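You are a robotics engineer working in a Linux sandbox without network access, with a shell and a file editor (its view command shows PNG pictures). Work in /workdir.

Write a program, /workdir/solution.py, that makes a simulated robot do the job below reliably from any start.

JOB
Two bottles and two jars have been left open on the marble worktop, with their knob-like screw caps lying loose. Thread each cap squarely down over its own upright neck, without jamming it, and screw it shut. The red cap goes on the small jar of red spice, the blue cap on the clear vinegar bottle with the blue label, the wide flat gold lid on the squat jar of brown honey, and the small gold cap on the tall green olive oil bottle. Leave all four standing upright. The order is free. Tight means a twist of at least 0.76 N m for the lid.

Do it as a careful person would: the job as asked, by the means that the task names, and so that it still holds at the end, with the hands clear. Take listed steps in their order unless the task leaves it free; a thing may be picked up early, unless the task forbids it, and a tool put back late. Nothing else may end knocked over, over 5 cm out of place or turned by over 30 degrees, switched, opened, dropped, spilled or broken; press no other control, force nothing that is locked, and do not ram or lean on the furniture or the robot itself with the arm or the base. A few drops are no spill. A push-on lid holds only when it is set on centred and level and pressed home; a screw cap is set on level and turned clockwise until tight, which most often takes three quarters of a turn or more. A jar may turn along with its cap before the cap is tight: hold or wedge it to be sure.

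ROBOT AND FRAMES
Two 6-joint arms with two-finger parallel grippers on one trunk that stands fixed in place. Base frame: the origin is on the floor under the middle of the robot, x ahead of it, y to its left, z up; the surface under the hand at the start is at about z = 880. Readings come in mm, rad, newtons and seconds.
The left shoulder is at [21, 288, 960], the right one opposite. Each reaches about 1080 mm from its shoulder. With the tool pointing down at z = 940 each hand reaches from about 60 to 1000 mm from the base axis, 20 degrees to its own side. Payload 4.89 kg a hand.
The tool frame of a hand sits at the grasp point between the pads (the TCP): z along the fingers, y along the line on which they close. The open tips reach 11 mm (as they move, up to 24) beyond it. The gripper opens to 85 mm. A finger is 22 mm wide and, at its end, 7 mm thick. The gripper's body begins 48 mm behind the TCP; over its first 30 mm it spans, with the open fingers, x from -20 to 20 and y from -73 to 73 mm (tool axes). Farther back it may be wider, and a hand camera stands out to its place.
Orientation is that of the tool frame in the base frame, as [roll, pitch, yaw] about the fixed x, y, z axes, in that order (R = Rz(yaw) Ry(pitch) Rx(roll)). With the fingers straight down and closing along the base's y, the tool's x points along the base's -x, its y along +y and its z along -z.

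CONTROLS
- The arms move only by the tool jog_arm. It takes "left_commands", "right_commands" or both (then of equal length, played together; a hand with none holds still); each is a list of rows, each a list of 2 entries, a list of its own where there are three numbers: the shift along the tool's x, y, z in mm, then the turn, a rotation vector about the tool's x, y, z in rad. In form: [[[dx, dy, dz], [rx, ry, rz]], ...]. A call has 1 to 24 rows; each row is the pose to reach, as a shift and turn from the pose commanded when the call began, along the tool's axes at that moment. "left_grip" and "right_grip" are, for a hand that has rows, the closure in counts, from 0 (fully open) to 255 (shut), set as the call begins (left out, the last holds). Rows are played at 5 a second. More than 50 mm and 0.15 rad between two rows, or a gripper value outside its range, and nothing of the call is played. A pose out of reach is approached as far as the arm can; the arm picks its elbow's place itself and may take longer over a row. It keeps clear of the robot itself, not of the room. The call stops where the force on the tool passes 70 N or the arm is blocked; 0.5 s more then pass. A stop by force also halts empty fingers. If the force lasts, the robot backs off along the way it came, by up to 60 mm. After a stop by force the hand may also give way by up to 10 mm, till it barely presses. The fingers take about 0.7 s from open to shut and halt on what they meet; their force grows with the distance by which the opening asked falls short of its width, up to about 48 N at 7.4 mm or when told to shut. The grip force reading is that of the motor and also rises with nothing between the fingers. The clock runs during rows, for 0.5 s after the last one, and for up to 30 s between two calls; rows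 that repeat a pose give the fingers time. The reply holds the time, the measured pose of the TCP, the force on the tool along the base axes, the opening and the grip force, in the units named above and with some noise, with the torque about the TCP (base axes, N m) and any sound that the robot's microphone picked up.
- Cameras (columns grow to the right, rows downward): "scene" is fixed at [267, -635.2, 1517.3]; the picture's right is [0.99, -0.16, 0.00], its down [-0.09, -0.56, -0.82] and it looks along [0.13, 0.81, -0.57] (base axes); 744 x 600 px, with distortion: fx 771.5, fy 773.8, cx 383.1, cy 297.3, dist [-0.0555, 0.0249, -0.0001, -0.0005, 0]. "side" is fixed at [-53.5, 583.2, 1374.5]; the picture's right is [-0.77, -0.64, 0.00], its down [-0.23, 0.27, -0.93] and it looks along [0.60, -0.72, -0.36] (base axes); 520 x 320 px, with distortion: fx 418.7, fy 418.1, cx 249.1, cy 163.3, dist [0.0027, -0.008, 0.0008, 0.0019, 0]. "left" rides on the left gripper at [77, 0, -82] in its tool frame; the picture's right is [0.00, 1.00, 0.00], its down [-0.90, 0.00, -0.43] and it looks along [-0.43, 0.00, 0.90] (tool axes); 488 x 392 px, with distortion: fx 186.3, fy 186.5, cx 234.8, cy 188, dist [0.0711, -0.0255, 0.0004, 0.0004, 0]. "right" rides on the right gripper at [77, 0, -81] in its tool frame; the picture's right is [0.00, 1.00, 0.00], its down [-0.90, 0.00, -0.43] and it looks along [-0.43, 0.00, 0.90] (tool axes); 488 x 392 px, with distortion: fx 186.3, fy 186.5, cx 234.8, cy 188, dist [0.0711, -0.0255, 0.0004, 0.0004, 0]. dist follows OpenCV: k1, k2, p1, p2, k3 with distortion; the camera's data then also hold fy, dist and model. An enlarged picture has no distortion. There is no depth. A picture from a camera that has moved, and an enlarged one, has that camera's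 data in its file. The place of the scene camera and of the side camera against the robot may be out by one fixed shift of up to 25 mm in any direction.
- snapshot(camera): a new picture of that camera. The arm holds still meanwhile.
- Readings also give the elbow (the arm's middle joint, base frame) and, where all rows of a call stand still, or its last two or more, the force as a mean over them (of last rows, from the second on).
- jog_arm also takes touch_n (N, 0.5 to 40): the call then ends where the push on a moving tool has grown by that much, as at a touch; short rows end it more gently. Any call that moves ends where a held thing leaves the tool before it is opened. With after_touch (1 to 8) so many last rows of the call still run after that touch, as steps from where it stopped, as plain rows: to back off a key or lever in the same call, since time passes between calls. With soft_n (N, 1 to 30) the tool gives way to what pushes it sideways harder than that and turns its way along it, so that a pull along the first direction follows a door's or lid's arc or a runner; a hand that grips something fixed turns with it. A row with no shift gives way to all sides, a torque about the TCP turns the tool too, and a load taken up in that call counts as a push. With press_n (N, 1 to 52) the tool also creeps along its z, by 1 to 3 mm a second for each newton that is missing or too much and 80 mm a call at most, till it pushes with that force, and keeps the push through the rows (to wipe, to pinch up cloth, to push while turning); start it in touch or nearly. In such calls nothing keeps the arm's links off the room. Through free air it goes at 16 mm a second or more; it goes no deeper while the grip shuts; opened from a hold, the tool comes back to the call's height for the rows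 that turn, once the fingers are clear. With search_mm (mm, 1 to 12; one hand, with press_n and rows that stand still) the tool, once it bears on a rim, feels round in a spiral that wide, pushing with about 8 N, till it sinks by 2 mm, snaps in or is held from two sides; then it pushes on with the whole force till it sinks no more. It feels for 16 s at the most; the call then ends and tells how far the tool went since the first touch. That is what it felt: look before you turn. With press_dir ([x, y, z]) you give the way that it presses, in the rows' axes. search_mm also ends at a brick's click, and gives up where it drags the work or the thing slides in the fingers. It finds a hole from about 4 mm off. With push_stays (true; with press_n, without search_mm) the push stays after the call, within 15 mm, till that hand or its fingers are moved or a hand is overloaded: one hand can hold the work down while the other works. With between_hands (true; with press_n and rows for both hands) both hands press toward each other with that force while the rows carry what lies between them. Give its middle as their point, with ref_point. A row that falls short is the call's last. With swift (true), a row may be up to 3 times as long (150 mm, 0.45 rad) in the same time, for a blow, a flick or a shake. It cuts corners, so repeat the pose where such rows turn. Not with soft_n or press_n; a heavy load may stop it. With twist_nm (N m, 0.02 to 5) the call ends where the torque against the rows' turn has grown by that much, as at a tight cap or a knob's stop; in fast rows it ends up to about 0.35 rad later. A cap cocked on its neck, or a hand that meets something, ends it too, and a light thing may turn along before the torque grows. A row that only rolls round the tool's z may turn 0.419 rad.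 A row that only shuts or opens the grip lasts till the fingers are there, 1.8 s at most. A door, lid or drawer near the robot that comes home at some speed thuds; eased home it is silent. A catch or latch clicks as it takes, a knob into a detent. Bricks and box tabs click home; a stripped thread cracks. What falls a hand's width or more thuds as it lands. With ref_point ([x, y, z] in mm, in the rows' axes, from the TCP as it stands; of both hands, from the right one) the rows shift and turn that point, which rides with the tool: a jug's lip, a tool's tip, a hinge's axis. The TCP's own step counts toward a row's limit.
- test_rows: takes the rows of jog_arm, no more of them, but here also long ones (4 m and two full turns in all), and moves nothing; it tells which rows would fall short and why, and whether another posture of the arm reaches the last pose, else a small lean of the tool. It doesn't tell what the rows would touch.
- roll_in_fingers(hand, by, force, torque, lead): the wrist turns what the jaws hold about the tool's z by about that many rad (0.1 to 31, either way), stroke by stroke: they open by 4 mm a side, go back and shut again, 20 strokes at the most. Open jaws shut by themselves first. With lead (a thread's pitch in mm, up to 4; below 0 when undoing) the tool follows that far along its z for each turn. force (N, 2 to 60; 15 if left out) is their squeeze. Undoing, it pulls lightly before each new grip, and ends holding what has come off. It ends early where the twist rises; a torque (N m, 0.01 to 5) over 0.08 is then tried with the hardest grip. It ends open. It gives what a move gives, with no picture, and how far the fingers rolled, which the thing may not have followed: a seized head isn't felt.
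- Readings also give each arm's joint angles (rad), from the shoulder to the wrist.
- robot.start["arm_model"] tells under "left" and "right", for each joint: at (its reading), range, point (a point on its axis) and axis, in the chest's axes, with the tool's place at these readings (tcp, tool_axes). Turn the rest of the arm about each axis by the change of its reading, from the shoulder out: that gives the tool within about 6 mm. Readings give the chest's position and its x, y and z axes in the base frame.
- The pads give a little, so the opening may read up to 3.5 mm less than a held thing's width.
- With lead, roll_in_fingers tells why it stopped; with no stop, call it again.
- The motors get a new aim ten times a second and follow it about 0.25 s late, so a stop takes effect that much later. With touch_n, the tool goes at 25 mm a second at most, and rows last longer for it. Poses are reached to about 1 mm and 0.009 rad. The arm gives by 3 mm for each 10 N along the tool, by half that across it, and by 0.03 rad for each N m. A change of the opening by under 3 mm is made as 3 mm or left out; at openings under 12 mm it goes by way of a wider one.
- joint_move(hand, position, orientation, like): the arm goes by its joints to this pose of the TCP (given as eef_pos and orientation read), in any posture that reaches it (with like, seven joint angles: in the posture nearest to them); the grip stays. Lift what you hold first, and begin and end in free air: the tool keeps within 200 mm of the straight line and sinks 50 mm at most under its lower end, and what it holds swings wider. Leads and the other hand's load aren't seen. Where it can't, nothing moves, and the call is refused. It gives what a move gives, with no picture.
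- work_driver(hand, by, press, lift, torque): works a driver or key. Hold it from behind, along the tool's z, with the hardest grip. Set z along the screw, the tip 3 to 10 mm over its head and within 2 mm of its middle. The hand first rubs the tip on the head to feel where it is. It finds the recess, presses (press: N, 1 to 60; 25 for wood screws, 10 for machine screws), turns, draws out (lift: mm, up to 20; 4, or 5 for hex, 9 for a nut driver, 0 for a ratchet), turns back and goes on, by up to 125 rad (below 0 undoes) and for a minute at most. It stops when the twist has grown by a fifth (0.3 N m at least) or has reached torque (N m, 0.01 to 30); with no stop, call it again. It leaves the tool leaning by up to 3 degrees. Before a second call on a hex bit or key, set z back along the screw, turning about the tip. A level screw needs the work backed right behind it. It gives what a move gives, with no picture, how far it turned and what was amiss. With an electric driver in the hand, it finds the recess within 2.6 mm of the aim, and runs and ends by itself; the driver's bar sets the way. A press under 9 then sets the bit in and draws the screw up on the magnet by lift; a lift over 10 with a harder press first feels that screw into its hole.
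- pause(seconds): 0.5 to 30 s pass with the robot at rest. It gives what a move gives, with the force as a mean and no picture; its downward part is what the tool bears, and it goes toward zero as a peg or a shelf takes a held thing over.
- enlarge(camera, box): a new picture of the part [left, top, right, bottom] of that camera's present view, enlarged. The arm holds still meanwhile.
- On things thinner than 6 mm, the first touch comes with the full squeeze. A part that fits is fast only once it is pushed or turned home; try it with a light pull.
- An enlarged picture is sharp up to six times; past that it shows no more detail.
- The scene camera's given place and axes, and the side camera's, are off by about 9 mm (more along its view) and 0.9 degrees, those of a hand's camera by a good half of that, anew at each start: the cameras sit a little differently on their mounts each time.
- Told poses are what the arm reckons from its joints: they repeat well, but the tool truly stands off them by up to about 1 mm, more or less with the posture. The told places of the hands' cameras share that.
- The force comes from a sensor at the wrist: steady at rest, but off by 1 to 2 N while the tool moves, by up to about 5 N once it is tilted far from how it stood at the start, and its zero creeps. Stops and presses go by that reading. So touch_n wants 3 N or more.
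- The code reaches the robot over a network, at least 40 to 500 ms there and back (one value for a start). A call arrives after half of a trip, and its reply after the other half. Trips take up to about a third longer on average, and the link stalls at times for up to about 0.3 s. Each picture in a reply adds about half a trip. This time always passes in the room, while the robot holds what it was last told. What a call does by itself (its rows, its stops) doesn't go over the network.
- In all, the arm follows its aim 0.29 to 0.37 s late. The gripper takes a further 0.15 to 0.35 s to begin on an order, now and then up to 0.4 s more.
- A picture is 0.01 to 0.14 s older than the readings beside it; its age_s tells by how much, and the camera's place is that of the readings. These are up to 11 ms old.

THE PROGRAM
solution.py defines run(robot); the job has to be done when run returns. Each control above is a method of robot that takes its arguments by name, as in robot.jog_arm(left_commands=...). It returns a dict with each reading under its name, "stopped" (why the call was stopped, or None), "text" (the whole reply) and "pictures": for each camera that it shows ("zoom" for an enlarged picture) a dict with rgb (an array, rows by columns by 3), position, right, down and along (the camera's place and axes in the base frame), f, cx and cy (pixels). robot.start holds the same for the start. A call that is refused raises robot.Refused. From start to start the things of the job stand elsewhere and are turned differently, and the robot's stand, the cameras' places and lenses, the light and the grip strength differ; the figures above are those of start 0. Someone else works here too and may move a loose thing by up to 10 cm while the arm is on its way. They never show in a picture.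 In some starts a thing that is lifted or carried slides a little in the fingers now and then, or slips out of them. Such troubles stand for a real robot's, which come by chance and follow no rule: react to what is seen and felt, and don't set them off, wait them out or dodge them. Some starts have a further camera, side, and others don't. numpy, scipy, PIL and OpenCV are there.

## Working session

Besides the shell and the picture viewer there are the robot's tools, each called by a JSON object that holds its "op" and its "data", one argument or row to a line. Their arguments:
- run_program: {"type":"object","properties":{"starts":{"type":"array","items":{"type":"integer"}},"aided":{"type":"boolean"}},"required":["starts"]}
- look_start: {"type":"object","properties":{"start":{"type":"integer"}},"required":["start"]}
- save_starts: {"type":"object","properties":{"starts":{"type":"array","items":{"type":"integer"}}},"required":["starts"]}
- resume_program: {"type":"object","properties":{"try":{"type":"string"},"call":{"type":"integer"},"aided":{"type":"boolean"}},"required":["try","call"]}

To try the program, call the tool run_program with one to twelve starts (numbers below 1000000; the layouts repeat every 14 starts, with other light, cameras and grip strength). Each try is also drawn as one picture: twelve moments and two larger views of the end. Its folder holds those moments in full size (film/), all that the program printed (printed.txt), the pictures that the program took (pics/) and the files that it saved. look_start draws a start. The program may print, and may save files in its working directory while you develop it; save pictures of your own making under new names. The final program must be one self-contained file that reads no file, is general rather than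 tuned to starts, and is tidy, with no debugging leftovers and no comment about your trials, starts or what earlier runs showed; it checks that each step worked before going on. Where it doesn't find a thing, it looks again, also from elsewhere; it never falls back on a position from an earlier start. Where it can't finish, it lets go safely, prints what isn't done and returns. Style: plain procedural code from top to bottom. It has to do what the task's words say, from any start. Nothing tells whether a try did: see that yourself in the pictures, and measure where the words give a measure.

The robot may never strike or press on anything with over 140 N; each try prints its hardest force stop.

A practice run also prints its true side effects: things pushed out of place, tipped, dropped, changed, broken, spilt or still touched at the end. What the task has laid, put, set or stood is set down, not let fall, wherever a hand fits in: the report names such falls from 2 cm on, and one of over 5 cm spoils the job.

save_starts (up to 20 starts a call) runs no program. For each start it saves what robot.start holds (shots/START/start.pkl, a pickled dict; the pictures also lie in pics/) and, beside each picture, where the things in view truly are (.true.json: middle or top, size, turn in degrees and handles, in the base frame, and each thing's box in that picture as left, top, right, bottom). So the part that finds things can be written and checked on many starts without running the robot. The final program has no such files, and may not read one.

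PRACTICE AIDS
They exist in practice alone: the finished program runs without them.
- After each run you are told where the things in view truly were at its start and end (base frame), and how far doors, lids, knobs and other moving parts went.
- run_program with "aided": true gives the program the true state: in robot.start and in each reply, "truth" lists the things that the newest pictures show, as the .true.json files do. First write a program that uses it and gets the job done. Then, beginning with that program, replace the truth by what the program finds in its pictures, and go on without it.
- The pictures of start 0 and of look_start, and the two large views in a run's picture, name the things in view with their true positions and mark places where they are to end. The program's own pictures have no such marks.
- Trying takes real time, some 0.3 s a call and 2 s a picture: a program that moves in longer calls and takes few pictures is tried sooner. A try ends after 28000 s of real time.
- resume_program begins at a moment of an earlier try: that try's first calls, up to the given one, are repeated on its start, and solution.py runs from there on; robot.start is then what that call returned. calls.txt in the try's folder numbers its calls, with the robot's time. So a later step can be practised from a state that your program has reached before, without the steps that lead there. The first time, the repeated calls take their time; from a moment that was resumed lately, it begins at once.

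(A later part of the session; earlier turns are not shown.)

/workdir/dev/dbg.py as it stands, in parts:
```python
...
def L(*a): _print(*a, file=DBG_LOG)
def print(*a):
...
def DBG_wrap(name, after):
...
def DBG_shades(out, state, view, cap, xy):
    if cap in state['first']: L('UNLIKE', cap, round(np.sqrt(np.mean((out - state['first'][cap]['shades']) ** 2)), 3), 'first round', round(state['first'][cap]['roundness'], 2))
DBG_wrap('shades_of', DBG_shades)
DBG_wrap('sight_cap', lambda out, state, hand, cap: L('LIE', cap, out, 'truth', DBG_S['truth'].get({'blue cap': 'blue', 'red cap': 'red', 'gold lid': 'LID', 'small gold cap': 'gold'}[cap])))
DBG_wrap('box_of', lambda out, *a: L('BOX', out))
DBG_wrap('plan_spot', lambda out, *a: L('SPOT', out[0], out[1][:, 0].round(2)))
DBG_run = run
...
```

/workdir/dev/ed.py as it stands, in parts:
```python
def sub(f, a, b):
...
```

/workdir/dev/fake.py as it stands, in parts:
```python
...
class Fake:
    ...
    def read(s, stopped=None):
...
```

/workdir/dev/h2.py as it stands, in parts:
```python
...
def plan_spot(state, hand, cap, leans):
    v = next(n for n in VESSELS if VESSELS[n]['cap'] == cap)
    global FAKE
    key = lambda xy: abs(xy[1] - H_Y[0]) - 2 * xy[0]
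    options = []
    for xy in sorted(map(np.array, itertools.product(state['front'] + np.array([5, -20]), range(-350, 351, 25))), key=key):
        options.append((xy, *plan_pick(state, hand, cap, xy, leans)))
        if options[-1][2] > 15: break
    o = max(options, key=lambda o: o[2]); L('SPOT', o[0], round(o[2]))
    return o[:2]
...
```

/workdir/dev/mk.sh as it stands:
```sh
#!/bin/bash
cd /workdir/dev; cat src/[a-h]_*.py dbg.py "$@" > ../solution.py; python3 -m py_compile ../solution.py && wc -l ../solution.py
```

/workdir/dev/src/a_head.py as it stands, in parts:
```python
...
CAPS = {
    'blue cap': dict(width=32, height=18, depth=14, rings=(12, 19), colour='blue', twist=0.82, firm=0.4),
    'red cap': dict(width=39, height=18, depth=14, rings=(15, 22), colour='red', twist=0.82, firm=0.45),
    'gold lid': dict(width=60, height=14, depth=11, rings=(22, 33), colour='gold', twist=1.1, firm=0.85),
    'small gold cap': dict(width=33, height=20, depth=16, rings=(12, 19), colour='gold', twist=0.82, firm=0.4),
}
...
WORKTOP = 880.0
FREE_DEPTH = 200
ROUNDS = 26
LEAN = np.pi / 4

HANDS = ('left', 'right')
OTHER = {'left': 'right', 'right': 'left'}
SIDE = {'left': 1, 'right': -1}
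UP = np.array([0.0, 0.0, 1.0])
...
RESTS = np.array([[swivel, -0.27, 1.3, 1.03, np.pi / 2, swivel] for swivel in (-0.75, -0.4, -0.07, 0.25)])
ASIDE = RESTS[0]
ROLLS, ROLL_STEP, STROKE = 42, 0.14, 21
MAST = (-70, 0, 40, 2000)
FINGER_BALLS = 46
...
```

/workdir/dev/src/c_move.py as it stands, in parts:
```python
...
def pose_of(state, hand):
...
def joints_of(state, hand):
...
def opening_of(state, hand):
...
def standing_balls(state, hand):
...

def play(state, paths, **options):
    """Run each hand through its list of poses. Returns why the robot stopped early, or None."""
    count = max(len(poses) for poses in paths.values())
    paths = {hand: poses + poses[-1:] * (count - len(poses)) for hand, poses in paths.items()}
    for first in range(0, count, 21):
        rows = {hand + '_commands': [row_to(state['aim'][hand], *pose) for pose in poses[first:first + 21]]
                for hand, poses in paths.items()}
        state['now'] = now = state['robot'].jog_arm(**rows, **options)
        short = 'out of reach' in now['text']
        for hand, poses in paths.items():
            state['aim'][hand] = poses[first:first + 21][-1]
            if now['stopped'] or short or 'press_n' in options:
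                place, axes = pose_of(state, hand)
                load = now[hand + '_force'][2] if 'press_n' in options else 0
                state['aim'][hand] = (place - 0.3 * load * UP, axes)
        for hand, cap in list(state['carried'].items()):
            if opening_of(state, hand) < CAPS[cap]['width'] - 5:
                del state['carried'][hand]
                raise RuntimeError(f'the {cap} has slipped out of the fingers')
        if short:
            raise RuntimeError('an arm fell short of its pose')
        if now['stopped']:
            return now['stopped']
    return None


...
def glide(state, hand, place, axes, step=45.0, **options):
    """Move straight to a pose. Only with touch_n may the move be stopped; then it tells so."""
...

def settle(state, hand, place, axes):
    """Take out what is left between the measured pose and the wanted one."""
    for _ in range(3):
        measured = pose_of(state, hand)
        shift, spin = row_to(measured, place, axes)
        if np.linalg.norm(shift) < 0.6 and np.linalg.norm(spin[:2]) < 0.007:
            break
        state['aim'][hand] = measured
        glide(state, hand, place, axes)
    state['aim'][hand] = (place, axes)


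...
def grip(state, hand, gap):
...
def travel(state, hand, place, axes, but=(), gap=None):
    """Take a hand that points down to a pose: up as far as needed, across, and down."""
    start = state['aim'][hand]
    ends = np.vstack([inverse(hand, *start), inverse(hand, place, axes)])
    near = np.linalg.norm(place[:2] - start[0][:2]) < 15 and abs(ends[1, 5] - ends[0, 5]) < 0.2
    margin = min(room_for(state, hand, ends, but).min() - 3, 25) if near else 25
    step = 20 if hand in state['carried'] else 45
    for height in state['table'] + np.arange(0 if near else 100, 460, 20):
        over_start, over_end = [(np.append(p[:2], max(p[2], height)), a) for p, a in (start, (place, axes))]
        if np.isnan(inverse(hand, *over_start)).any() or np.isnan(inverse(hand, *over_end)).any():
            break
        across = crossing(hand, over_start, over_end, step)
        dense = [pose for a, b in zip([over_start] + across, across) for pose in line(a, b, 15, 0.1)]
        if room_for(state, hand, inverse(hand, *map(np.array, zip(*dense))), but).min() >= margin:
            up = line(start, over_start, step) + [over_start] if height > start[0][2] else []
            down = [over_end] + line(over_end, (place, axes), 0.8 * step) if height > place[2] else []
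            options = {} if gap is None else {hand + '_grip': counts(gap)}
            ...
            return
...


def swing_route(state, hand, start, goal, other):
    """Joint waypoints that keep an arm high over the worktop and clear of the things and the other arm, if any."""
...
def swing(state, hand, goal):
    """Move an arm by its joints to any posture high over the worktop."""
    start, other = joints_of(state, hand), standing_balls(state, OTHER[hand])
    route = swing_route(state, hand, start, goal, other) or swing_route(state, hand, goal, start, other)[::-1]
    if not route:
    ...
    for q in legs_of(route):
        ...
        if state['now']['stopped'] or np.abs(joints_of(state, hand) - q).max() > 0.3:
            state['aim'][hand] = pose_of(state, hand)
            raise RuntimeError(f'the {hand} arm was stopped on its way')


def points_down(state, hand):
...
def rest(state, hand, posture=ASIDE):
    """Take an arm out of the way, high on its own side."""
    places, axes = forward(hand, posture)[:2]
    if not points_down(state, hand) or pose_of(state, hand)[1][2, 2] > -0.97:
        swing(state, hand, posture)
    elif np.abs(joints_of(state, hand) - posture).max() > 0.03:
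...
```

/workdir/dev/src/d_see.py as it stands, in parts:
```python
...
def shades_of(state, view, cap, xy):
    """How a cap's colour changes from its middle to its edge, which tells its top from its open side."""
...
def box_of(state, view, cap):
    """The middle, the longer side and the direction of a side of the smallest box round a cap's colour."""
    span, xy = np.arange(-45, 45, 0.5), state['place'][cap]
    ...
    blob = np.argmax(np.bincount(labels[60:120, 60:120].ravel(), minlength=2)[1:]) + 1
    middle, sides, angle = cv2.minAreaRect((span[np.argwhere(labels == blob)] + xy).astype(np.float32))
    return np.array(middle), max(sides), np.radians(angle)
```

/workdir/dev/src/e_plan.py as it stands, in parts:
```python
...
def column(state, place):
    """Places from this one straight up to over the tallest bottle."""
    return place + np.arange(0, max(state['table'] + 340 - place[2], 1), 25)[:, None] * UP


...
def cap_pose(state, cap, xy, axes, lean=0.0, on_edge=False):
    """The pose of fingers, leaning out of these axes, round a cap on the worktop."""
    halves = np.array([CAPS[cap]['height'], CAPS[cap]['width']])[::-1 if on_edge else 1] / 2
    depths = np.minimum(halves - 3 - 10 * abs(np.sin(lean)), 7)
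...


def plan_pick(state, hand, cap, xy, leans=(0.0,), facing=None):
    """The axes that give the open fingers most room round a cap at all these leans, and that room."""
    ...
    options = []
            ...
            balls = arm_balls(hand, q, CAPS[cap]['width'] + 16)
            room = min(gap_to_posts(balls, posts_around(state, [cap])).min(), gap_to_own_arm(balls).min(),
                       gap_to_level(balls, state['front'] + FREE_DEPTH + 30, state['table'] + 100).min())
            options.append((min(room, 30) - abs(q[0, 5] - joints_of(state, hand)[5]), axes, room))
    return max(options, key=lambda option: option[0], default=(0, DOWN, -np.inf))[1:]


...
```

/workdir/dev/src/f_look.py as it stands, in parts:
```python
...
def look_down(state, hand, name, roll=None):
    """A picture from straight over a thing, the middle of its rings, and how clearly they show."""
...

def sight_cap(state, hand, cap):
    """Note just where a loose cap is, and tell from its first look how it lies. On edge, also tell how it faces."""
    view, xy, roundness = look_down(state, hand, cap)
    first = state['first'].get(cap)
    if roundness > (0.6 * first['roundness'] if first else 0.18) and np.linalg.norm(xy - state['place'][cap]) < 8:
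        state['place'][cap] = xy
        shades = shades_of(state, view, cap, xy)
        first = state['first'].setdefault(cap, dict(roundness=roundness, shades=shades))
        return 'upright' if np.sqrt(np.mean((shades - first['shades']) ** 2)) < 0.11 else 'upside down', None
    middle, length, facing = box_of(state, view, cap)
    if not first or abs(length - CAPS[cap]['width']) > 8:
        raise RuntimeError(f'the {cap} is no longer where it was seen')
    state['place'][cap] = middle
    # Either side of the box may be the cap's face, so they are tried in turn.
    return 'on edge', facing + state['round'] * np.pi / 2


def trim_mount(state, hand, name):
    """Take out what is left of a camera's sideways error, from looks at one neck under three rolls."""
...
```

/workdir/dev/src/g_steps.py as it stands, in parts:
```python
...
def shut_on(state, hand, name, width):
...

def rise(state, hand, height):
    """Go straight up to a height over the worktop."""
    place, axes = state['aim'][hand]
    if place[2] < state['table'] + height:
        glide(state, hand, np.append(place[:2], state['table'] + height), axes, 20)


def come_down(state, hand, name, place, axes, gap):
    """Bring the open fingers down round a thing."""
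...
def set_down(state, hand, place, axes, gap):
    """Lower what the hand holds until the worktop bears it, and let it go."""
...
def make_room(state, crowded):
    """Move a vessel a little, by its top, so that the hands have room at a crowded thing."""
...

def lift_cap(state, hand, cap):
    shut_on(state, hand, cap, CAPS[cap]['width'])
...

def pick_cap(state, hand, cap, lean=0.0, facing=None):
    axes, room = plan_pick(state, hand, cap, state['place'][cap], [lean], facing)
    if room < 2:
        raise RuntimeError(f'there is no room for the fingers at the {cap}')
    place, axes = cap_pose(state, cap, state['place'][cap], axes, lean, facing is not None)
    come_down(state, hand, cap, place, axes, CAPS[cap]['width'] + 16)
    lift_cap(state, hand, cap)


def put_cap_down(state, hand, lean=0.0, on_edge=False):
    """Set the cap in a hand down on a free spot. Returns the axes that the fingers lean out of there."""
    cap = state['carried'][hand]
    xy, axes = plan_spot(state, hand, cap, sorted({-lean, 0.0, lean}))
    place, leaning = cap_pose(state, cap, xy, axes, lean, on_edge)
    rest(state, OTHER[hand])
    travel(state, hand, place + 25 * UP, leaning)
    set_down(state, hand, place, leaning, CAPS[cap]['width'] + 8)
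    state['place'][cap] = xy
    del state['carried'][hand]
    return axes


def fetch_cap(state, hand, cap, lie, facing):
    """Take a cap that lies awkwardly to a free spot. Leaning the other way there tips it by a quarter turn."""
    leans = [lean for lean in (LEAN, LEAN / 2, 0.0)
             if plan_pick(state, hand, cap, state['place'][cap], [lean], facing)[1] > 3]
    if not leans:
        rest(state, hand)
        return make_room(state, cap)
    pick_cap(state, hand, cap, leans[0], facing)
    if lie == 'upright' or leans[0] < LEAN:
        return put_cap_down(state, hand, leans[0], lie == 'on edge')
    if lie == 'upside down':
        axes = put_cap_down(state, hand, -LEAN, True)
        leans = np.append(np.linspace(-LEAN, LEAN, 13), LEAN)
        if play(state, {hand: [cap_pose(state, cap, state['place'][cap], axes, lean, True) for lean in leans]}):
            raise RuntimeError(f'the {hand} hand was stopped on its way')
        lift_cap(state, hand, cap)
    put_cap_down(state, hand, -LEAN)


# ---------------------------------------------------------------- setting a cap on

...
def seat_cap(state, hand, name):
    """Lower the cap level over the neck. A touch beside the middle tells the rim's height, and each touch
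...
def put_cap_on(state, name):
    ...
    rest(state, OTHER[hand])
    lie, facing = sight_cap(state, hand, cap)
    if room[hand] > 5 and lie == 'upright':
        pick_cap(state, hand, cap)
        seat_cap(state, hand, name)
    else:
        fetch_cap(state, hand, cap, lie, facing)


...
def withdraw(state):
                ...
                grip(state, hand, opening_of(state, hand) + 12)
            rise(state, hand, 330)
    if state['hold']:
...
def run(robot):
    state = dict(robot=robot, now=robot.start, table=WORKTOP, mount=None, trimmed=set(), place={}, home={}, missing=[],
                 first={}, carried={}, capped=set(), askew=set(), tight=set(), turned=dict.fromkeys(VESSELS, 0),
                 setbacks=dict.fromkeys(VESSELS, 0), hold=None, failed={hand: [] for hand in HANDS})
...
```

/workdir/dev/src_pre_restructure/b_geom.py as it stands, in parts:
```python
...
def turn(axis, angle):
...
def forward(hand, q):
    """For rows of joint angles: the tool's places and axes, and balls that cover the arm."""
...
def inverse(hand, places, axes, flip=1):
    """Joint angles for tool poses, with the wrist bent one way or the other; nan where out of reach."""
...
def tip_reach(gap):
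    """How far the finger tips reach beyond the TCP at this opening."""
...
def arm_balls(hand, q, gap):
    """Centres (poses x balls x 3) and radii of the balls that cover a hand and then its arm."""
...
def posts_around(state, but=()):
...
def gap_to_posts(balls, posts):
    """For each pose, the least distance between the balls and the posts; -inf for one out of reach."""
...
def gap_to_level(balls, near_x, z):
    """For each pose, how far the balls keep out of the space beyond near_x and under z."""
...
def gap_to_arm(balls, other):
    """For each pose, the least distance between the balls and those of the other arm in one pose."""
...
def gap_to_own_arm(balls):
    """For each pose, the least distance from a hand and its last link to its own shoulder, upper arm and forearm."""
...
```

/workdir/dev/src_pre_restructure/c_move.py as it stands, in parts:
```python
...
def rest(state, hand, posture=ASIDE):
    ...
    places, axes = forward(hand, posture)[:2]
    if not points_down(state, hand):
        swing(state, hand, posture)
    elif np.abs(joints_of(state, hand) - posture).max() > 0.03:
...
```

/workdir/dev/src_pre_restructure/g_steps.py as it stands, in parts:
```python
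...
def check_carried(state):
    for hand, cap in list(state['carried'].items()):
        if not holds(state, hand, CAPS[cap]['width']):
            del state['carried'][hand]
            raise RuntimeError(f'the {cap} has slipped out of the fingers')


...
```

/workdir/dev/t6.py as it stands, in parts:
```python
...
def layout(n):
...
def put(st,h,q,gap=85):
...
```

```bash
cd /workdir/dev; cat ed.py; rm -rf src_028; cp -r src src_028; cat > e1.py <<'E'
from ed import sub
sub('a_head', """FREE_DEPTH = 200
""", """FREE_DEPTH = 200
HIGH = 330
""")
sub('a_head', """ASIDE = RESTS[0]
""", """ASIDE = RESTS[0]
GIVING = np.array([0.27, -0.08, 1.9, 1.56, -0.82, 0])
""")
sub('c_move', '''def play(state, paths, **options):''', '''def check_load(state):
    for hand, cap in list(state['carried'].items()):
        if opening_of(state, hand) < CAPS[cap]['width'] - 5:
            del state['carried'][hand]
            raise RuntimeError(f'the {cap} has slipped out of the fingers')


def play(state, paths, **options):''')
sub('c_move', '''        for hand, cap in list(state['carried'].items()):
            if opening_of(state, hand) < CAPS[cap]['width'] - 5:
                del state['carried'][hand]
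                raise RuntimeError(f'the {cap} has slipped out of the fingers')
        if short:''', '''        check_load(state)
        if short:''')
sub('c_move', '''def settle(state, hand, place, axes):''', '''def rise(state, hand, height):
    """Go straight up to a height over the worktop."""
    place, axes = state['aim'][hand]
    if place[2] < state['table'] + height:
        glide(state, hand, np.append(place[:2], state['table'] + height), axes, 20)


def settle(state, hand, place, axes):''')
sub('g_steps', '''def rise(state, hand, height):
    """Go straight up to a height over the worktop."""
    place, axes = state['aim'][hand]
    if place[2] < state['table'] + height:
        glide(state, hand, np.append(place[:2], state['table'] + height), axes, 20)


''', '')
sub('c_move', '''    """Take a hand that points down to a pose: up as far as needed, across, and down."""
    start = state['aim'][hand]
''', '''    """Take a hand that points down to a pose: up as far as needed, across, and down. A leaning one swings across."""
    if max(state['aim'][hand][1][2, 2], axes[2, 2]) > -0.97:
        rise(state, hand, HIGH)
        swing(state, hand, inverse(hand, np.append(place[:2], max(place[2], state['table'] + HIGH)), axes)[0])
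    start = state['aim'][hand]
''')
sub('c_move', '''            state['aim'][hand] = pose_of(state, hand)
            raise RuntimeError(f'the {hand} arm was stopped on its way')''', '''            state['aim'][hand] = pose_of(state, hand)
            check_load(state)
            raise RuntimeError(f'the {hand} arm was stopped on its way')''')
sub('c_move', '''    if not points_down(state, hand) or pose_of(state, hand)[1][2, 2] > -0.97:
''', '''    if not points_down(state, hand):
''')
sub('d_see', '''    """The middle, the longer side and the direction of a side of the smallest box round a cap's colour."""''',
 '''    """If a cap's colour shows as a rectangle, as it does on its side: its middle and the direction of its axis."""''')
sub('d_see', '''    middle, sides, angle = cv2.minAreaRect((span[np.argwhere(labels == blob)] + xy).astype(np.float32))
    return np.array(middle), max(sides), np.radians(angle)
''', '''    points = (span[np.argwhere(labels == blob)] + xy).astype(np.float32)
    middle, sides, angle = cv2.minAreaRect(points)
    if 0.75 < max(sides) / CAPS[cap]['width'] < 1.15 and cv2.contourArea(cv2.convexHull(points)) > 0.86 * np.prod(sides):
        return np.array(middle), np.radians(angle + 90 * (sides[0] > sides[1]))
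    return None, None
''')
s=open('src/f_look.py').read()
a=s.index('def sight_cap'); b=s.index('def trim_mount')
s=s[:a]+'''def sight_cap(state, hand, cap):
    """Note just where a loose cap is. Returns whether it lies as it did at first and, on its side, how it faces."""
    view, xy, roundness = look_down(state, hand, cap)
    middle, facing = box_of(state, view, cap)
    if facing is not None:
        state['place'][cap] = middle
        return False, facing
    if roundness < 0.18 or np.linalg.norm(xy - state['place'][cap]) > 8:
        raise RuntimeError(f'the {cap} is no longer where it was seen')
    state['place'][cap] = xy
    shades = shades_of(state, view, cap, xy)
    return np.sqrt(np.mean((shades - state['shades'].setdefault(cap, shades)) ** 2)) < 0.11, None


'''+s[b:]
open('src/f_look.py','w').write(s)
sub('e_plan', '''    return place + np.arange(0, max(state['table'] + 340 - place[2], 1), 25)[:, None] * UP
''', '''    lift = max(state['table'] + HIGH - place[2], 0)
    return np.linspace(place, place + lift * UP, 2 + int(lift / 25))
''')
sub('e_plan', '''    options = []
    for axes in rolls:
        poses = [cap_pose''', '''    posts, other = posts_around(state, [cap]), arm_balls(OTHER[hand], ASIDE, 85)
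    options = []
    for axes in rolls:
        poses = [cap_pose''')
sub('e_plan', '''            room = min(gap_to_posts(balls, posts_around(state, [cap])).min(), gap_to_own_arm(balls).min(),
                       gap_to_level(balls, state['front'] + FREE_DEPTH + 30, state['table'] + 100).min())
''', '''            room = np.min([gap_to_posts(balls, posts), gap_to_own_arm(balls) - 10, gap_to_arm(balls, other) - 50,
                           gap_to_level(balls, state['front'] + FREE_DEPTH + 30, state['table'] + 100)])
''')
s=open('src/g_steps.py').read()
a=s.index('def lift_cap'); b=s.index('# ---------------------------------------------------------------- setting a cap on')
s=s[:a]+'''def pick_cap(state, hand, cap, lean=0.0, facing=None):
    axes, room = plan_pick(state, hand, cap, state['place'][cap], [lean], facing)
    if room < 2:
        raise RuntimeError(f'there is no room for the fingers at the {cap}')
    place, axes = cap_pose(state, cap, state['place'][cap], axes, lean, facing is not None)
    come_down(state, hand, cap, place, axes, CAPS[cap]['width'] + 16)
    shut_on(state, hand, cap, CAPS[cap]['width'])
    state['carried'][hand] = cap
    del state['place'][cap]
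    rise(state, hand, 70)


def put_cap_down(state, hand, lean=0.0, on_side=False):
    """Set the cap in a hand down on a free spot; if on its side, then so that a leaning hand can take it there."""
    cap = state['carried'][hand]
    xy, axes = plan_spot(state, hand, cap, [lean, LEAN] if on_side else [lean])
    place, axes = cap_pose(state, cap, xy, axes, lean, on_side)
    rest(state, OTHER[hand])
    travel(state, hand, place + 25 * UP, axes)
    set_down(state, hand, place, axes, CAPS[cap]['width'] + 8)
    state['place'][cap] = xy
    del state['carried'][hand]


def fetch_cap(state, hand, cap, facing):
    """Take a cap that is crowded or lies on its side to a free spot. Leaning the other way there lays it flat."""
    leans = [lean for lean in (LEAN, LEAN / 2, 0.0)
             if plan_pick(state, hand, cap, state['place'][cap], [lean], facing)[1] > 3]
    if not leans:
        rest(state, hand)
        return make_room(state, cap)
    pick_cap(state, hand, cap, leans[0], facing)
    if facing is not None and leans[0] == LEAN:
        return put_cap_down(state, hand, -LEAN)
    put_cap_down(state, hand, leans[0], facing is not None)


def pass_cap(state, giver):
    """Turn a cap over: the other hand takes it from the opposite side, high over the worktop."""
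    taker, cap = OTHER[giver], state['carried'][giver]
    width = CAPS[cap]['width']
    rise(state, giver, HIGH)
    swing(state, giver, GIVING)
    place, axes = pose_of(state, giver)
    place += (2 * tip_reach(width) + 4 - CAPS[cap]['height']) * axes[:, 2]
    axes = axes @ turn('z', SIDE[giver] * np.pi / 2) @ turn('x', np.pi)
    back = place - 80 * axes[:, 2]
    swing(state, taker, inverse(taker, back, axes)[0])
    grip(state, taker, width + 16)
    settle(state, taker, back, axes)
    try:
        if glide(state, taker, place, axes, 4, touch_n=5):
            raise RuntimeError(f'the fingers met something on their way to the {cap}')
        shut_on(state, taker, cap, width)
        state['carried'] = {taker: cap}
    finally:
        grip(state, giver if taker in state['carried'] else taker, width + 16)
        glide(state, taker, back, axes, 10)


'''+s[b:]
open('src/g_steps.py','w').write(s)
sub('g_steps', '''    lie, facing = sight_cap(state, hand, cap)
    if room[hand] > 5 and lie == 'upright':
        pick_cap(state, hand, cap)
        seat_cap(state, hand, name)
    else:
        fetch_cap(state, hand, cap, lie, facing)
''', '''    upright, facing = sight_cap(state, hand, cap)
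    if room[hand] < 5 or facing is not None:
        return fetch_cap(state, hand, cap, facing)
    pick_cap(state, hand, cap)
    if not upright:
        return pass_cap(state, hand)
    seat_cap(state, hand, name)
''')
sub('g_steps', "rise(state, hand, 330)", "rise(state, hand, HIGH)")
sub('g_steps', "first={}", "shades={}")
sub('e_plan', "lean=0.0, on_edge=False):", "lean=0.0, on_side=False):")
sub('e_plan', "[::-1 if on_edge else 1]", "[::-1 if on_side else 1]")
E
python3 e1.py; grep -n on_edge src/*; python3 - <<'E'
import re
s=open('/workdir/dev/dbg.py').read()
s=s.replace("""    if cap in state['first']: L('UNLIKE', cap, round(np.sqrt(np.mean((out - state['first'][cap]['shades']) ** 2)), 3), 'first round', round(state['first'][cap]['roundness'], 2))""","""    if cap in state['shades']: L('UNLIKE', cap, round(np.sqrt(np.mean((out - state['shades'][cap]) ** 2)), 3))""")
s=s.replace("DBG_wrap('box_of', lambda out, *a: L('BOX', out))\n","")
open('/workdir/dev/dbg.py','w').write(s)
E
python3 - <<'E'
import cv2,numpy as np
try: print(cv2.minAreaRect(np.zeros((0,2),np.float32)))
except Exception as e: print('ERR',e)
E
```

```text
def sub(f, a, b):
    f = '/workdir/dev/src/' + f
    s = open(f).read()
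    assert s.count(a) == 1, (f, s.count(a), a)
    open(f, 'w').write(s.replace(a, b))
src/e_plan.py:47:def cap_pose(state, cap, xy, axes, lean=0.0, on_edge=False):
src/e_plan.py:49:    halves = np.array([CAPS[cap]['height'], CAPS[cap]['width']])[::-1 if on_edge else 1] / 2
src/g_steps.py:59:def put_cap_down(state, hand, lean=0.0, on_edge=False):
src/g_steps.py:63:    place, leaning = cap_pose(state, cap, xy, axes, lean, on_edge)
((0.0, 0.0), (0.0, 0.0), 0.0)Traceback (most recent call last):
  File "/workdir/dev/e1.py", line 2, in <module>
    sub('a_head', """FREE_DEPTH = 200
    ~~~^^^^^^^^^^^^^^^^^^^^^^^^^^^^^^
    """, """FREE_DEPTH = 200
    ^^^^^^^^^^^^^^^^^^^^^^^^
    HIGH = 330
    ^^^^^^^^^^
    """)
    ^^^^
  File "/workdir/dev/ed.py", line 3, in sub
    s = open(f).read()
        ~~~~^^^
FileNotFoundError: [Errno 2] No such file or directory: '/workdir/dev/src/a_head'
```

```bash
cd /workdir/dev; sed -i "s#f = '/workdir/dev/src/' + f#f = '/workdir/dev/src/' + f + ('' if f.endswith('.py') else '.py')#" ed.py; python3 e1.py && grep -n 'on_edge' src/*; cat > h2.py <<'E'

DBG_MAX_TROUBLES = 8
ROUNDS = 22
H_RNG = np.random.default_rng()
H_Y = [0]
def plan_spot(state, hand, cap, leans):
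    key = lambda xy: abs(xy[1] - H_Y[0]) - 2 * xy[0]
    options = []
    for xy in sorted(map(np.array, itertools.product(state['front'] + np.array([5, -20]), range(-350, 351, 25))), key=key):
        options.append((xy, *plan_pick(state, hand, cap, xy, leans)))
        if options[-1][2] > 15: break
    o = max(options, key=lambda o: o[2]); L('SPOT', o[0], round(o[2]))
    return o[:2]
H_ORDER = list(H_RNG.permutation(list(CAPS)))
H_N = [0]
def next_step(state, missing):
    cap = H_ORDER[H_N[0] // 3 % 4]; H_N[0] += 1
    if cap in missing: return
    H_Y[0] = H_RNG.uniform(-350, 350)
    hand = 'left' if state['place'][cap][1] > 0 else 'right'
    rest(state, OTHER[hand])
    upright, facing = sight_cap(state, hand, cap)
    if facing is not None: return fetch_cap(state, hand, cap, facing)
    if upright and cap != 'gold lid' and H_RNG.random() < 0.7:
        pick_cap(state, hand, cap, LEAN); put_cap_down(state, hand, -LEAN, True)
    else:
        pick_cap(state, hand, cap); pass_cap(state, hand)
E
./mk.sh h2.py; cat t6.py | head -60
```

```text
1510 ../solution.py
import pickle,json,glob,time,sys
for f in ('a_head','b_geom','c_move','d_see','e_plan'): exec(open(f'/workdir/dev/src/{f}.py').read())
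np.set_printoptions(suppress=True,linewidth=200,precision=2)
def layout(n):
    th={}
    for f in glob.glob(f'/workdir/shots/{n}/pics/*.true.json'):
        for t in json.load(open(f))['things']: th[t['name']]=t
    place={k:np.array(th[v]['centre'][:2]) for k,v in {'spice jar':'spice jar','honey jar':'honey jar','vinegar bottle':'bottle of white vinegar','oil bottle':'olive oil bottle'}.items()}
    caps={'red cap':(370,40),'blue cap':(370,-100),'gold lid':(380,150),'small gold cap':(380,270)}
    which={32:'blue cap',39:'red cap',60:'gold lid',33:'small gold cap'}[int(th['lid']['size'][0])]
    sh=np.array(th['lid']['centre'][:2])-caps[which]
    place.update({k:v+sh for k,v in caps.items()})
    st=dict(place=place,home=dict(place),table=880.,capped=set(),tight=set(),faces=(np.radians(th['olive oil bottle']['yaw'])+np.pi/4)%(np.pi/2)-np.pi/4,front=370+sh[0],now={},aim={},mount={h:np.zeros(7) for h in HANDS},round=0,failed={h:[] for h in HANDS},carried={},hold=None)
    for h in HANDS: put(st,h,ASIDE)
    return st
def put(st,h,q,gap=85):
    p,R=forward(h,q)[:2]; st['aim'][h]=(p[0],R[0])
    st['now'].update({h+'_joint angles':np.insert(q,2,0),h+'_finger_gap':gap,h+'_eef_pos':p[0],h+'_orientation':Rotation.from_matrix(R[0]).as_euler('xyz')})
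def show(st,P):
    z=P['axes'][:,2]
    r=swing_route(st,P['holder'],ASIDE,P['way'][-1],arm_balls(P['capper'],P['wait'],85))
    return f"{P['capper'][0]}: {P['score']:.0f} az{np.degrees(np.arctan2(z[1],z[0])):.0f} t{np.degrees(np.arcsin(-z[2])):.0f} u{P['axes'][2,0]:.0f} h{P['height']} q={P['way'][-1]} n{len(P['rolls'])} r{len(r)} w{P['wait'][0]} g{gap_to_arm(arm_balls(P['holder'],P['way'],85),arm_balls(P['capper'],P['wait'],85)).min():.0f}"
if __name__=='__main__':
  for n in [int(a) for a in sys.argv[1:]] or [0,1,3,4,5,6,7,8,9,10,11,12,13]:
    st=layout(n)
    for name,v in VESSELS.items():
        for k in range(3):
            t=time.time(); P=plan_closing(st,name)
            if P: print(n,name[:3],show(st,P),f'{time.time()-t:.0f}s','pick/seat',[(round(max(plan_pick(st,h,v['cap'],st['place'][v['cap']])[1],-99)),round(max(plan_seat(st,h,name)[1],-99))) for h in HANDS],flush=True); break
            try: who,hand,axes,spot=plan_shift(st,name)
            except RuntimeError as e: print(n,name,e); break
            print(n,name[:3],'SHIFT',who,hand,spot-st['place'][who]); st['place'][who]=spot
        st['capped'].add(name); st['tight'].add(name); del st['place'][v['cap']]
```

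```bash
cd /workdir/dev; cat > t15.py <<'E'
exec(open('t6.py').read().split("if __name__")[0])
for n in (0,4,6,12):
    st=layout(n)
    for giver in HANDS:
        taker=OTHER[giver]
        for cap in CAPS:
            for h in HANDS: put(st,h,ASIDE)
            axes,room=plan_pick(st,giver,cap,st['place'][cap])
            q=inverse(giver,np.append(st['place'][cap],880+HIGH),axes)[0]
            t=time.time()
            r1=swing_route(st,giver,q,GIVING,arm_balls(taker,ASIDE,85)) or swing_route(st,giver,GIVING,q,arm_balls(taker,ASIDE,85))
            p,a=[v[0] for v in forward(giver,GIVING)[:2]]
            p=p+32*a[:,2]; a=a@turn('z', SIDE[giver] * np.pi / 2) @ turn('x', np.pi)
            g=inverse(taker,p-80*a[:,2],a)[0]
            r2=swing_route(st,taker,ASIDE,g,arm_balls(giver,GIVING,32))
            r3=swing_route(st,giver,GIVING,ASIDE,arm_balls(taker,g,32))
            print(n,giver,cap,round(room),len(r1),len(r2),len(r3),g,f'{time.time()-t:.0f}s')
E
python3 t15.py
```

```text
0 left blue cap 40 2 2 2 [ 0.09  0.1   0.64  0.83  0.79 -1.07] 0s
0 left red cap 30 2 2 2 [ 0.09  0.1   0.64  0.83  0.79 -1.07] 0s
0 left gold lid 35 2 2 2 [ 0.09  0.1   0.64  0.83  0.79 -1.07] 0s
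0 left small gold cap 58 2 2 2 [ 0.09  0.1   0.64  0.83  0.79 -1.07] 0s
0 right blue cap 47 2 2 2 [ 0.09  0.1   0.64  0.83  0.79 -1.07] 0s
0 right red cap 29 2 2 2 [ 0.09  0.1   0.64  0.83  0.79 -1.07] 0s
0 right gold lid 35 2 2 2 [ 0.09  0.1   0.64  0.83  0.79 -1.07] 0sTraceback (most recent call last):
  File "/workdir/dev/t15.py", line 11, in <module>
    r1=swing_route(st,giver,q,GIVING,arm_balls(taker,ASIDE,85)) or swing_route(st,giver,GIVING,q,arm_balls(taker,ASIDE,85))
       ~~~~~~~~~~~^^^^^^^^^^^^^^^^^^^^^^^^^^^^^^^^^^^^^^^^^^^^^
  File "<string>", line 162, in swing_route
  File "<string>", line 158, in clear
ValueError: cannot convert float NaN to integer
```

```bash
cd /workdir/dev; python3 - <<'E'
from ed import sub
sub('c_move', '''    start, other = joints_of(state, hand), standing_balls(state, OTHER[hand])
''', '''    if np.isnan(goal).any():
        raise RuntimeError(f'the {hand} hand cannot reach its pose')
    start, other = joints_of(state, hand), standing_balls(state, OTHER[hand])
''')
s=open('t15.py').read().replace("            t=time.time()\n","            t=time.time()\n            if room<3: print(n,giver,cap,'no pick'); continue\n")
open('t15.py','w').write(s)
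E
python3 t15.py; ./mk.sh h2.py
```

```text
0 left blue cap 40 2 2 2 [ 0.09  0.1   0.64  0.83  0.79 -1.07] 0s
0 left red cap 30 2 2 2 [ 0.09  0.1   0.64  0.83  0.79 -1.07] 0s
0 left gold lid 35 2 2 2 [ 0.09  0.1   0.64  0.83  0.79 -1.07] 0s
0 left small gold cap 58 2 2 2 [ 0.09  0.1   0.64  0.83  0.79 -1.07] 0s
0 right blue cap 47 2 2 2 [ 0.09  0.1   0.64  0.83  0.79 -1.07] 0s
0 right red cap 29 2 2 2 [ 0.09  0.1   0.64  0.83  0.79 -1.07] 0s
0 right gold lid 35 2 2 2 [ 0.09  0.1   0.64  0.83  0.79 -1.07] 0s
0 right small gold cap no pick
4 left blue cap 17 2 2 2 [ 0.09  0.1   0.64  0.83  0.79 -1.07] 0s
4 left red cap 30 2 2 2 [ 0.09  0.1   0.64  0.83  0.79 -1.07] 0s
4 left gold lid 48 2 2 2 [ 0.09  0.1   0.64  0.83  0.79 -1.07] 0s
4 left small gold cap 28 2 2 2 [ 0.09  0.1   0.64  0.83  0.79 -1.07] 0s
4 right blue cap 18 2 2 2 [ 0.09  0.1   0.64  0.83  0.79 -1.07] 0s
4 right red cap 32 2 2 2 [ 0.09  0.1   0.64  0.83  0.79 -1.07] 0s
4 right gold lid 45 2 2 2 [ 0.09  0.1   0.64  0.83  0.79 -1.07] 0s
4 right small gold cap 28 2 2 2 [ 0.09  0.1   0.64  0.83  0.79 -1.07] 0s
6 left blue cap 43 2 2 2 [ 0.09  0.1   0.64  0.83  0.79 -1.07] 0s
6 left red cap 28 2 2 2 [ 0.09  0.1   0.64  0.83  0.79 -1.07] 0s
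6 left gold lid 50 2 2 2 [ 0.09  0.1   0.64  0.83  0.79 -1.07] 0s
6 left small gold cap 25 2 2 2 [ 0.09  0.1   0.64  0.83  0.79 -1.07] 0s
6 right blue cap 52 2 2 2 [ 0.09  0.1   0.64  0.83  0.79 -1.07] 0s
6 right red cap 50 2 2 2 [ 0.09  0.1   0.64  0.83  0.79 -1.07] 0s
6 right gold lid 56 2 2 2 [ 0.09  0.1   0.64  0.83  0.79 -1.07] 0s
6 right small gold cap 25 2 2 2 [ 0.09  0.1   0.64  0.83  0.79 -1.07] 0s
12 left blue cap 34 2 2 2 [ 0.09  0.1   0.64  0.83  0.79 -1.07] 0s
12 left red cap 24 2 2 2 [ 0.09  0.1   0.64  0.83  0.79 -1.07] 0s
12 left gold lid 46 2 2 2 [ 0.09  0.1   0.64  0.83  0.79 -1.07] 0s
12 left small gold cap 27 2 2 2 [ 0.09  0.1   0.64  0.83  0.79 -1.07] 0s
12 right blue cap 55 2 2 2 [ 0.09  0.1   0.64  0.83  0.79 -1.07] 0s
12 right red cap 23 2 2 2 [ 0.09  0.1   0.64  0.83  0.79 -1.07] 0s
12 right gold lid 47 2 2 2 [ 0.09  0.1   0.64  0.83  0.79 -1.07] 0s
12 right small gold cap 25 2 2 2 [ 0.09  0.1   0.64  0.83  0.79 -1.07] 0s
1512 ../solution.py
```

{"op": "run_program", "data": {
  "starts": [4,7,20],
  "aided": true
}}

```text
start 4: the program ran to its end; ended at 1092 s after 585 calls; force stops 0; side effects: none; picture: runs/029_start4/film.png
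truly, at the start (base frame, mm): spice jar middle [442.0, -123.0, 930.0], turned 28.0 degrees; honey jar middle [474.0, 6.0, 928.0], turned -170.0 degrees; bottle of white vinegar middle [449.0, -247.0, 996.0], turned 113.0 degrees; olive oil bottle middle [494.0, 206.0, 1024.0], turned 177.0 degrees; lid middle [380.0, 220.0, 890.0], turned 90.0 degrees; lid middle [380.0, 100.0, 887.0], turned 90.0 degrees
truly, at the end (base frame, mm): spice jar middle [442.0, -123.0, 930.0], turned 28.0 degrees; honey jar middle [474.0, 6.0, 928.0], turned -170.0 degrees; bottle of white vinegar middle [449.0, -247.0, 996.0], turned 113.0 degrees; olive oil bottle middle [494.0, 206.0, 1024.0], turned 177.0 degrees; salt mill top middle [610.0, -560.0, 1009.0], turned to 0.0 degrees (shut 0.0, open 360.0); pepper mill top middle [600.0, -640.0, 1009.0], turned to 0.0 degrees (shut 0.0, open 360.0)
truly, parts that move: dial turns from 0 (shut) to 355 (open) degrees: 0 at the start, 0 to 0 on the way, 0 at the end; salt mill top turns from 0 (shut) to 360 (open) degrees: 0 at the start, 0 to 0 on the way, 0 at the end; pepper mill top turns from 0 (shut) to 360 (open) degrees: 0 at the start, 0 to 0 on the way, 0 at the end
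The blue cap is NOT known to be tight on the vinegar bottle.
The red cap is NOT known to be tight on the spice jar.
The small gold cap is NOT known to be tight on the oil bottle.
The gold lid is NOT known to be tight on the honey jar.

start 7: the program ran to its end; ended at 1229 s after 612 calls; force stops 0; side effects: none; picture: runs/029_start7/film.png
truly, at the start (base frame, mm): spice jar middle [420.0, -23.0, 930.0], turned -122.0 degrees; honey jar middle [512.0, 136.0, 928.0], turned 77.0 degrees; bottle of white vinegar middle [478.0, -279.0, 996.0], turned -65.0 degrees; olive oil bottle middle [509.0, 303.0, 1024.0], turned 57.0 degrees; lid middle [380.0, 150.0, 887.0], turned 90.0 degrees; lid middle [380.0, 270.0, 890.0], turned 90.0 degrees; lid middle [370.0, -100.0, 889.0], turned 90.0 degrees; lid middle [370.0, 40.0, 889.0], turned 90.0 degrees
truly, at the end (base frame, mm): spice jar middle [420.0, -23.0, 930.0], turned -122.0 degrees; honey jar middle [512.0, 136.0, 928.0], turned 77.0 degrees; bottle of white vinegar middle [478.0, -279.0, 996.0], turned -65.0 degrees; olive oil bottle middle [509.0, 303.0, 1024.0], turned 57.0 degrees; pepper mill top middle [600.0, -590.0, 1009.0], turned to 0.0 degrees (shut 0.0, open 360.0); salt mill top middle [610.0, -510.0, 1009.0], turned to 0.0 degrees (shut 0.0, open 360.0)
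truly, parts that move: salt mill top turns from 0 (shut) to 360 (open) degrees: 0 at the start, 0 to 0 on the way, 0 at the end; dial turns from 0 (shut) to 355 (open) degrees: 0 at the start, 0 to 0 on the way, 0 at the end; pepper mill top turns from 0 (shut) to 360 (open) degrees: 0 at the start, 0 to 0 on the way, 0 at the end; garlic press lever turns from 0 (shut) to 140 (open) degrees: -0 at the start, -0 to -0 on the way, -0 at the end
The blue cap is NOT known to be tight on the vinegar bottle.
The red cap is NOT known to be tight on the spice jar.
The small gold cap is NOT known to be tight on the oil bottle.
The gold lid is NOT known to be tight on the honey jar.

start 20: the program ran to its end; ended at 1176 s after 587 calls; force stops 0; side effects: none; picture: runs/029_start20/film.png
truly, at the start (base frame, mm): spice jar middle [425.0, -143.0, 930.0], turned 20.0 degrees; honey jar middle [496.0, 22.0, 928.0], turned -7.0 degrees; bottle of white vinegar middle [411.0, -436.0, 996.0], turned 111.0 degrees; olive oil bottle middle [441.0, 154.0, 1024.0], turned 99.0 degrees; lid middle [330.0, 170.0, 890.0], turned 90.0 degrees; lid middle [330.0, 50.0, 887.0], turned 90.0 degrees; lid middle [320.0, -200.0, 889.0], turned 90.0 degrees; lid middle [320.0, -60.0, 889.0], turned 90.0 degrees; glass scraps bowl middle [610.0, 155.0, 913.0], turned 90.0 degrees
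truly, at the end (base frame, mm): spice jar middle [425.0, -143.0, 930.0], turned 20.0 degrees; honey jar middle [496.0, 22.0, 928.0], turned -7.0 degrees; bottle of white vinegar middle [411.0, -436.0, 996.0], turned 111.0 degrees; olive oil bottle middle [441.0, 154.0, 1024.0], turned 99.0 degrees; salt mill top middle [560.0, -610.0, 1009.0], turned to 0.0 degrees (shut 0.0, open 360.0); pepper mill top middle [550.0, -690.0, 1009.0], turned to 0.0 degrees (shut 0.0, open 360.0); salt mill middle [560.0, -610.0, 934.0], turned 90.0 degrees
truly, parts that move: dial turns from 0 (shut) to 355 (open) degrees: 0 at the start, 0 to 0 on the way, 0 at the end; garlic press lever turns from 0 (shut) to 140 (open) degrees: -0 at the start, -0 to -0 on the way, -0 at the end; salt mill top turns from 0 (shut) to 360 (open) degrees: 0 at the start, 0 to 0 on the way, 0 at the end; pepper mill top turns from 0 (shut) to 360 (open) degrees: 0 at the start, 0 to 0 on the way, 0 at the end
Trouble: an arm fell short of its pose
The blue cap is NOT known to be tight on the vinegar bottle.
The red cap is NOT known to be tight on the spice jar.
The small gold cap is NOT known to be tight on the oil bottle.
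The gold lid is NOT known to be tight on the honey jar.
```

```bash
cd /workdir; for s in 4 7 20; do echo == $s; grep -h 'UNLIKE\|^LIE\|^PRINT Tr\|^TB\|^SPOT' runs/029_start$s/log.txt | cut -c1-150; done; grep -B3 'fell short' runs/029_start20/log.txt | cut -c1-420
```

```text
== 4
LIE small gold cap (np.True_, None) truth (380.0, 220.0, 890.0, 90.0, 0)
SPOT [374.85086077 175.        ] 19
LIE small gold cap (False, np.float64(1.6332151385619023)) truth (376.0, 175.0, 896.0, -176.0, 90)
SPOT [ 374.85086077 -100.        ] 16
UNLIKE small gold cap 0.02
LIE small gold cap (np.True_, None) truth (375.0, -101.0, 890.0, 91.0, 0)
SPOT [ 374.85086077 -325.        ] 22
LIE red cap (np.True_, None) truth (370.0, -10.0, 889.0, 90.0, 0)
SPOT [349.85086077   0.        ] 17
LIE red cap (False, np.float64(1.3352513131281298)) truth (353.0, 0.0, 899.0, -13.0, 88)
SPOT [ 374.85086077 -100.        ] 16
UNLIKE red cap 0.014
LIE red cap (np.True_, None) truth (375.0, -100.0, 889.0, 24.0, 0)
SPOT [ 349.85086077 -275.        ] 21
LIE blue cap (np.True_, None) truth (370.0, -150.0, 889.0, 90.0, 0)
SPOT [ 374.85086077 -175.        ] 21
UNLIKE blue cap 0.195
LIE blue cap (np.False_, None) truth (375.0, -175.0, 889.0, 60.0, 180)
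SPOT [374.85086077 175.        ] 24
UNLIKE blue cap 0.014
LIE blue cap (np.True_, None) truth (374.0, 173.0, 889.0, 94.0, 0)
SPOT [ 349.85086077 -100.        ] 16
LIE gold lid (np.True_, None) truth (380.0, 100.0, 887.0, 90.0, 0)
SPOT [ 374.85086077 -175.        ] 17
UNLIKE gold lid 0.193
LIE gold lid (np.False_, None) truth (375.0, -175.0, 887.0, 139.0, 180)
SPOT [374.85086077 -50.        ] 21
UNLIKE gold lid 0.056
LIE gold lid (np.True_, None) truth (375.0, -51.0, 887.0, 31.0, 0)
SPOT [ 374.85086077 -175.        ] 17
LIE small gold cap (False, np.float64(2.356194490192345)) truth (380.0, -320.0, 896.0, 47.0, 90)
SPOT [ 374.85086077 -325.        ] 32
== 7
LIE gold lid (np.True_, None) truth (380.0, 150.0, 887.0, 90.0, 0)
SPOT [ 374.47491906 -175.        ] 30
UNLIKE gold lid 0.144
LIE gold lid (np.False_, None) truth (374.0, -175.0, 887.0, -79.0, 180)
SPOT [ 374.47491906 -100.        ] 20
UNLIKE gold lid 0.083
LIE gold lid (np.True_, None) truth (375.0, -101.0, 894.0, -107.0, 0)
SPOT [374.47491906 150.        ] 39
LIE small gold cap (np.True_, None) truth (380.0, 270.0, 890.0, 90.0, 0)
SPOT [ 374.47491906 -250.        ] 27
UNLIKE small gold cap 0.173
LIE small gold cap (np.False_, None) truth (374.0, -250.0, 890.0, -81.0, 180)
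SPOT [374.47491906 275.        ] 40
UNLIKE small gold cap 0.024
LIE small gold cap (np.True_, None) truth (375.0, 275.0, 890.0, -137.0, 0)
SPOT [374.47491906 225.        ] 19
LIE red cap (np.True_, None) truth (370.0, 40.0, 889.0, 90.0, 0)
SPOT [349.47491906  50.        ] 20
LIE red cap (False, np.float64(0.8519663382679872)) truth (348.0, 52.0, 900.0, 139.0, 90)
SPOT [374.47491906  50.        ] 29
UNLIKE red cap 0.166
LIE red cap (np.False_, None) truth (376.0, 49.0, 889.0, 173.0, 180)
SPOT [374.47491906 250.        ] 16
LIE blue cap (np.True_, None) truth (370.0, -100.0, 889.0, 90.0, 0)
SPOT [ 374.47491906 -200.        ] 18
LIE blue cap (False, np.float64(1.1659044946774626)) truth (373.0, -198.0, 896.0, -23.0, 90)
SPOT [374.47491906  75.        ] 16
UNLIKE blue cap 0.016
LIE blue cap (np.True_, None) truth (375.0, 75.0, 889.0, 47.0, 0)
SPOT [374.47491906 350.        ] 18
UNLIKE gold lid 0.191
LIE gold lid (np.False_, None) truth (374.0, 150.0, 887.0, -132.0, 180)
SPOT [ 374.47491906 -125.        ] 40
== 20
LIE blue cap (np.True_, None) truth (320.0, -200.0, 889.0, 90.0, 0)
SPOT [ 324.38534884 -125.        ] 16
LIE blue cap (False, np.float64(1.5707963267948966)) truth (323.0, -124.0, 896.0, -2.0, 90)
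SPOT [324.38534884 125.        ] 16
UNLIKE blue cap 0.016
LIE blue cap (np.True_, None) truth (325.0, 126.0, 889.0, 99.0, 0)
SPOT [324.38534884 250.        ] 20
LIE gold lid (np.True_, None) truth (330.0, 50.0, 887.0, 90.0, 0)
SPOT [ 324.38534884 -300.        ] 57
UNLIKE gold lid 0.178
LIE gold lid (np.False_, None) truth (324.0, -298.0, 887.0, 124.0, 180)
SPOT [ 324.38534884 -100.        ] 26
UNLIKE gold lid 0.212
LIE gold lid (np.False_, None) truth (322.0, -89.0, 897.0, -102.0, 21)
PRINT Trouble: an arm fell short of its pose
TB play:259 < grip:306 < pass_cap:1092 < next_step:1512 < one_round:1371 < run:1382
SPOT [ 324.38534884 -150.        ] 32
LIE red cap (np.True_, None) truth (320.0, -60.0, 889.0, 90.0, 0)
SPOT [ 324.38534884 -275.        ] 24
UNLIKE red cap 0.177
LIE red cap (np.False_, None) truth (325.0, -276.0, 889.0, -142.0, 180)
SPOT [324.38534884 -75.        ] 30
UNLIKE red cap 0.011
LIE red cap (np.True_, None) truth (325.0, -75.0, 889.0, 178.0, 0)
SPOT [324.38534884 200.        ] 18
LIE small gold cap (np.True_, None) truth (330.0, 170.0, 890.0, 90.0, 0)
SPOT [324.38534884 -75.        ] 15
UNLIKE small gold cap 0.02
LIE small gold cap (np.True_, None) truth (330.0, 169.0, 890.0, 90.0, 0)
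SPOT [ 324.38534884 -250.        ] 33
UNLIKE small gold cap 0.187
LIE small gold cap (np.False_, None) truth (324.0, -250.0, 890.0, -122.0, 180)
SPOT [ 324.38534884 -200.        ] 15
C 252 504.8 pass_cap/glide {'touch_n': 5}  L[450.0, 18.5, 1452.0] y2.08 F[1.2, -1.2, 0.8] T-0.12 g76.3/0 (r F8 g59) LID:(450,3,1437,-169,125) 
C 253 506.9 pass_cap/shut_on/grip {'left_grip': 255}  L[438.6, 16.2, 1456.8] y2.08 F[-33.4, -5.8, 7.5] T-0.71 g8.1/44 (r F38 g59) LID!(461,3,1431,-169,124) 
C 254 510.6 pass_cap/grip {'left_grip': 26}  L[430.5, 15.1, 1459.9] y2.08 F[1.1, -1.2, 0.4] T-0.11 g76.3/0 (r F9 g59) LID!(451,3,1437,-169,125) ["left hand out of reach, approached as far as the arm can: row 1 (row 1: the arm can't take that pose from this posture; short by 0.0 mm and 0.07 rad)"]
PRINT Trouble: an arm fell short of its pose
```

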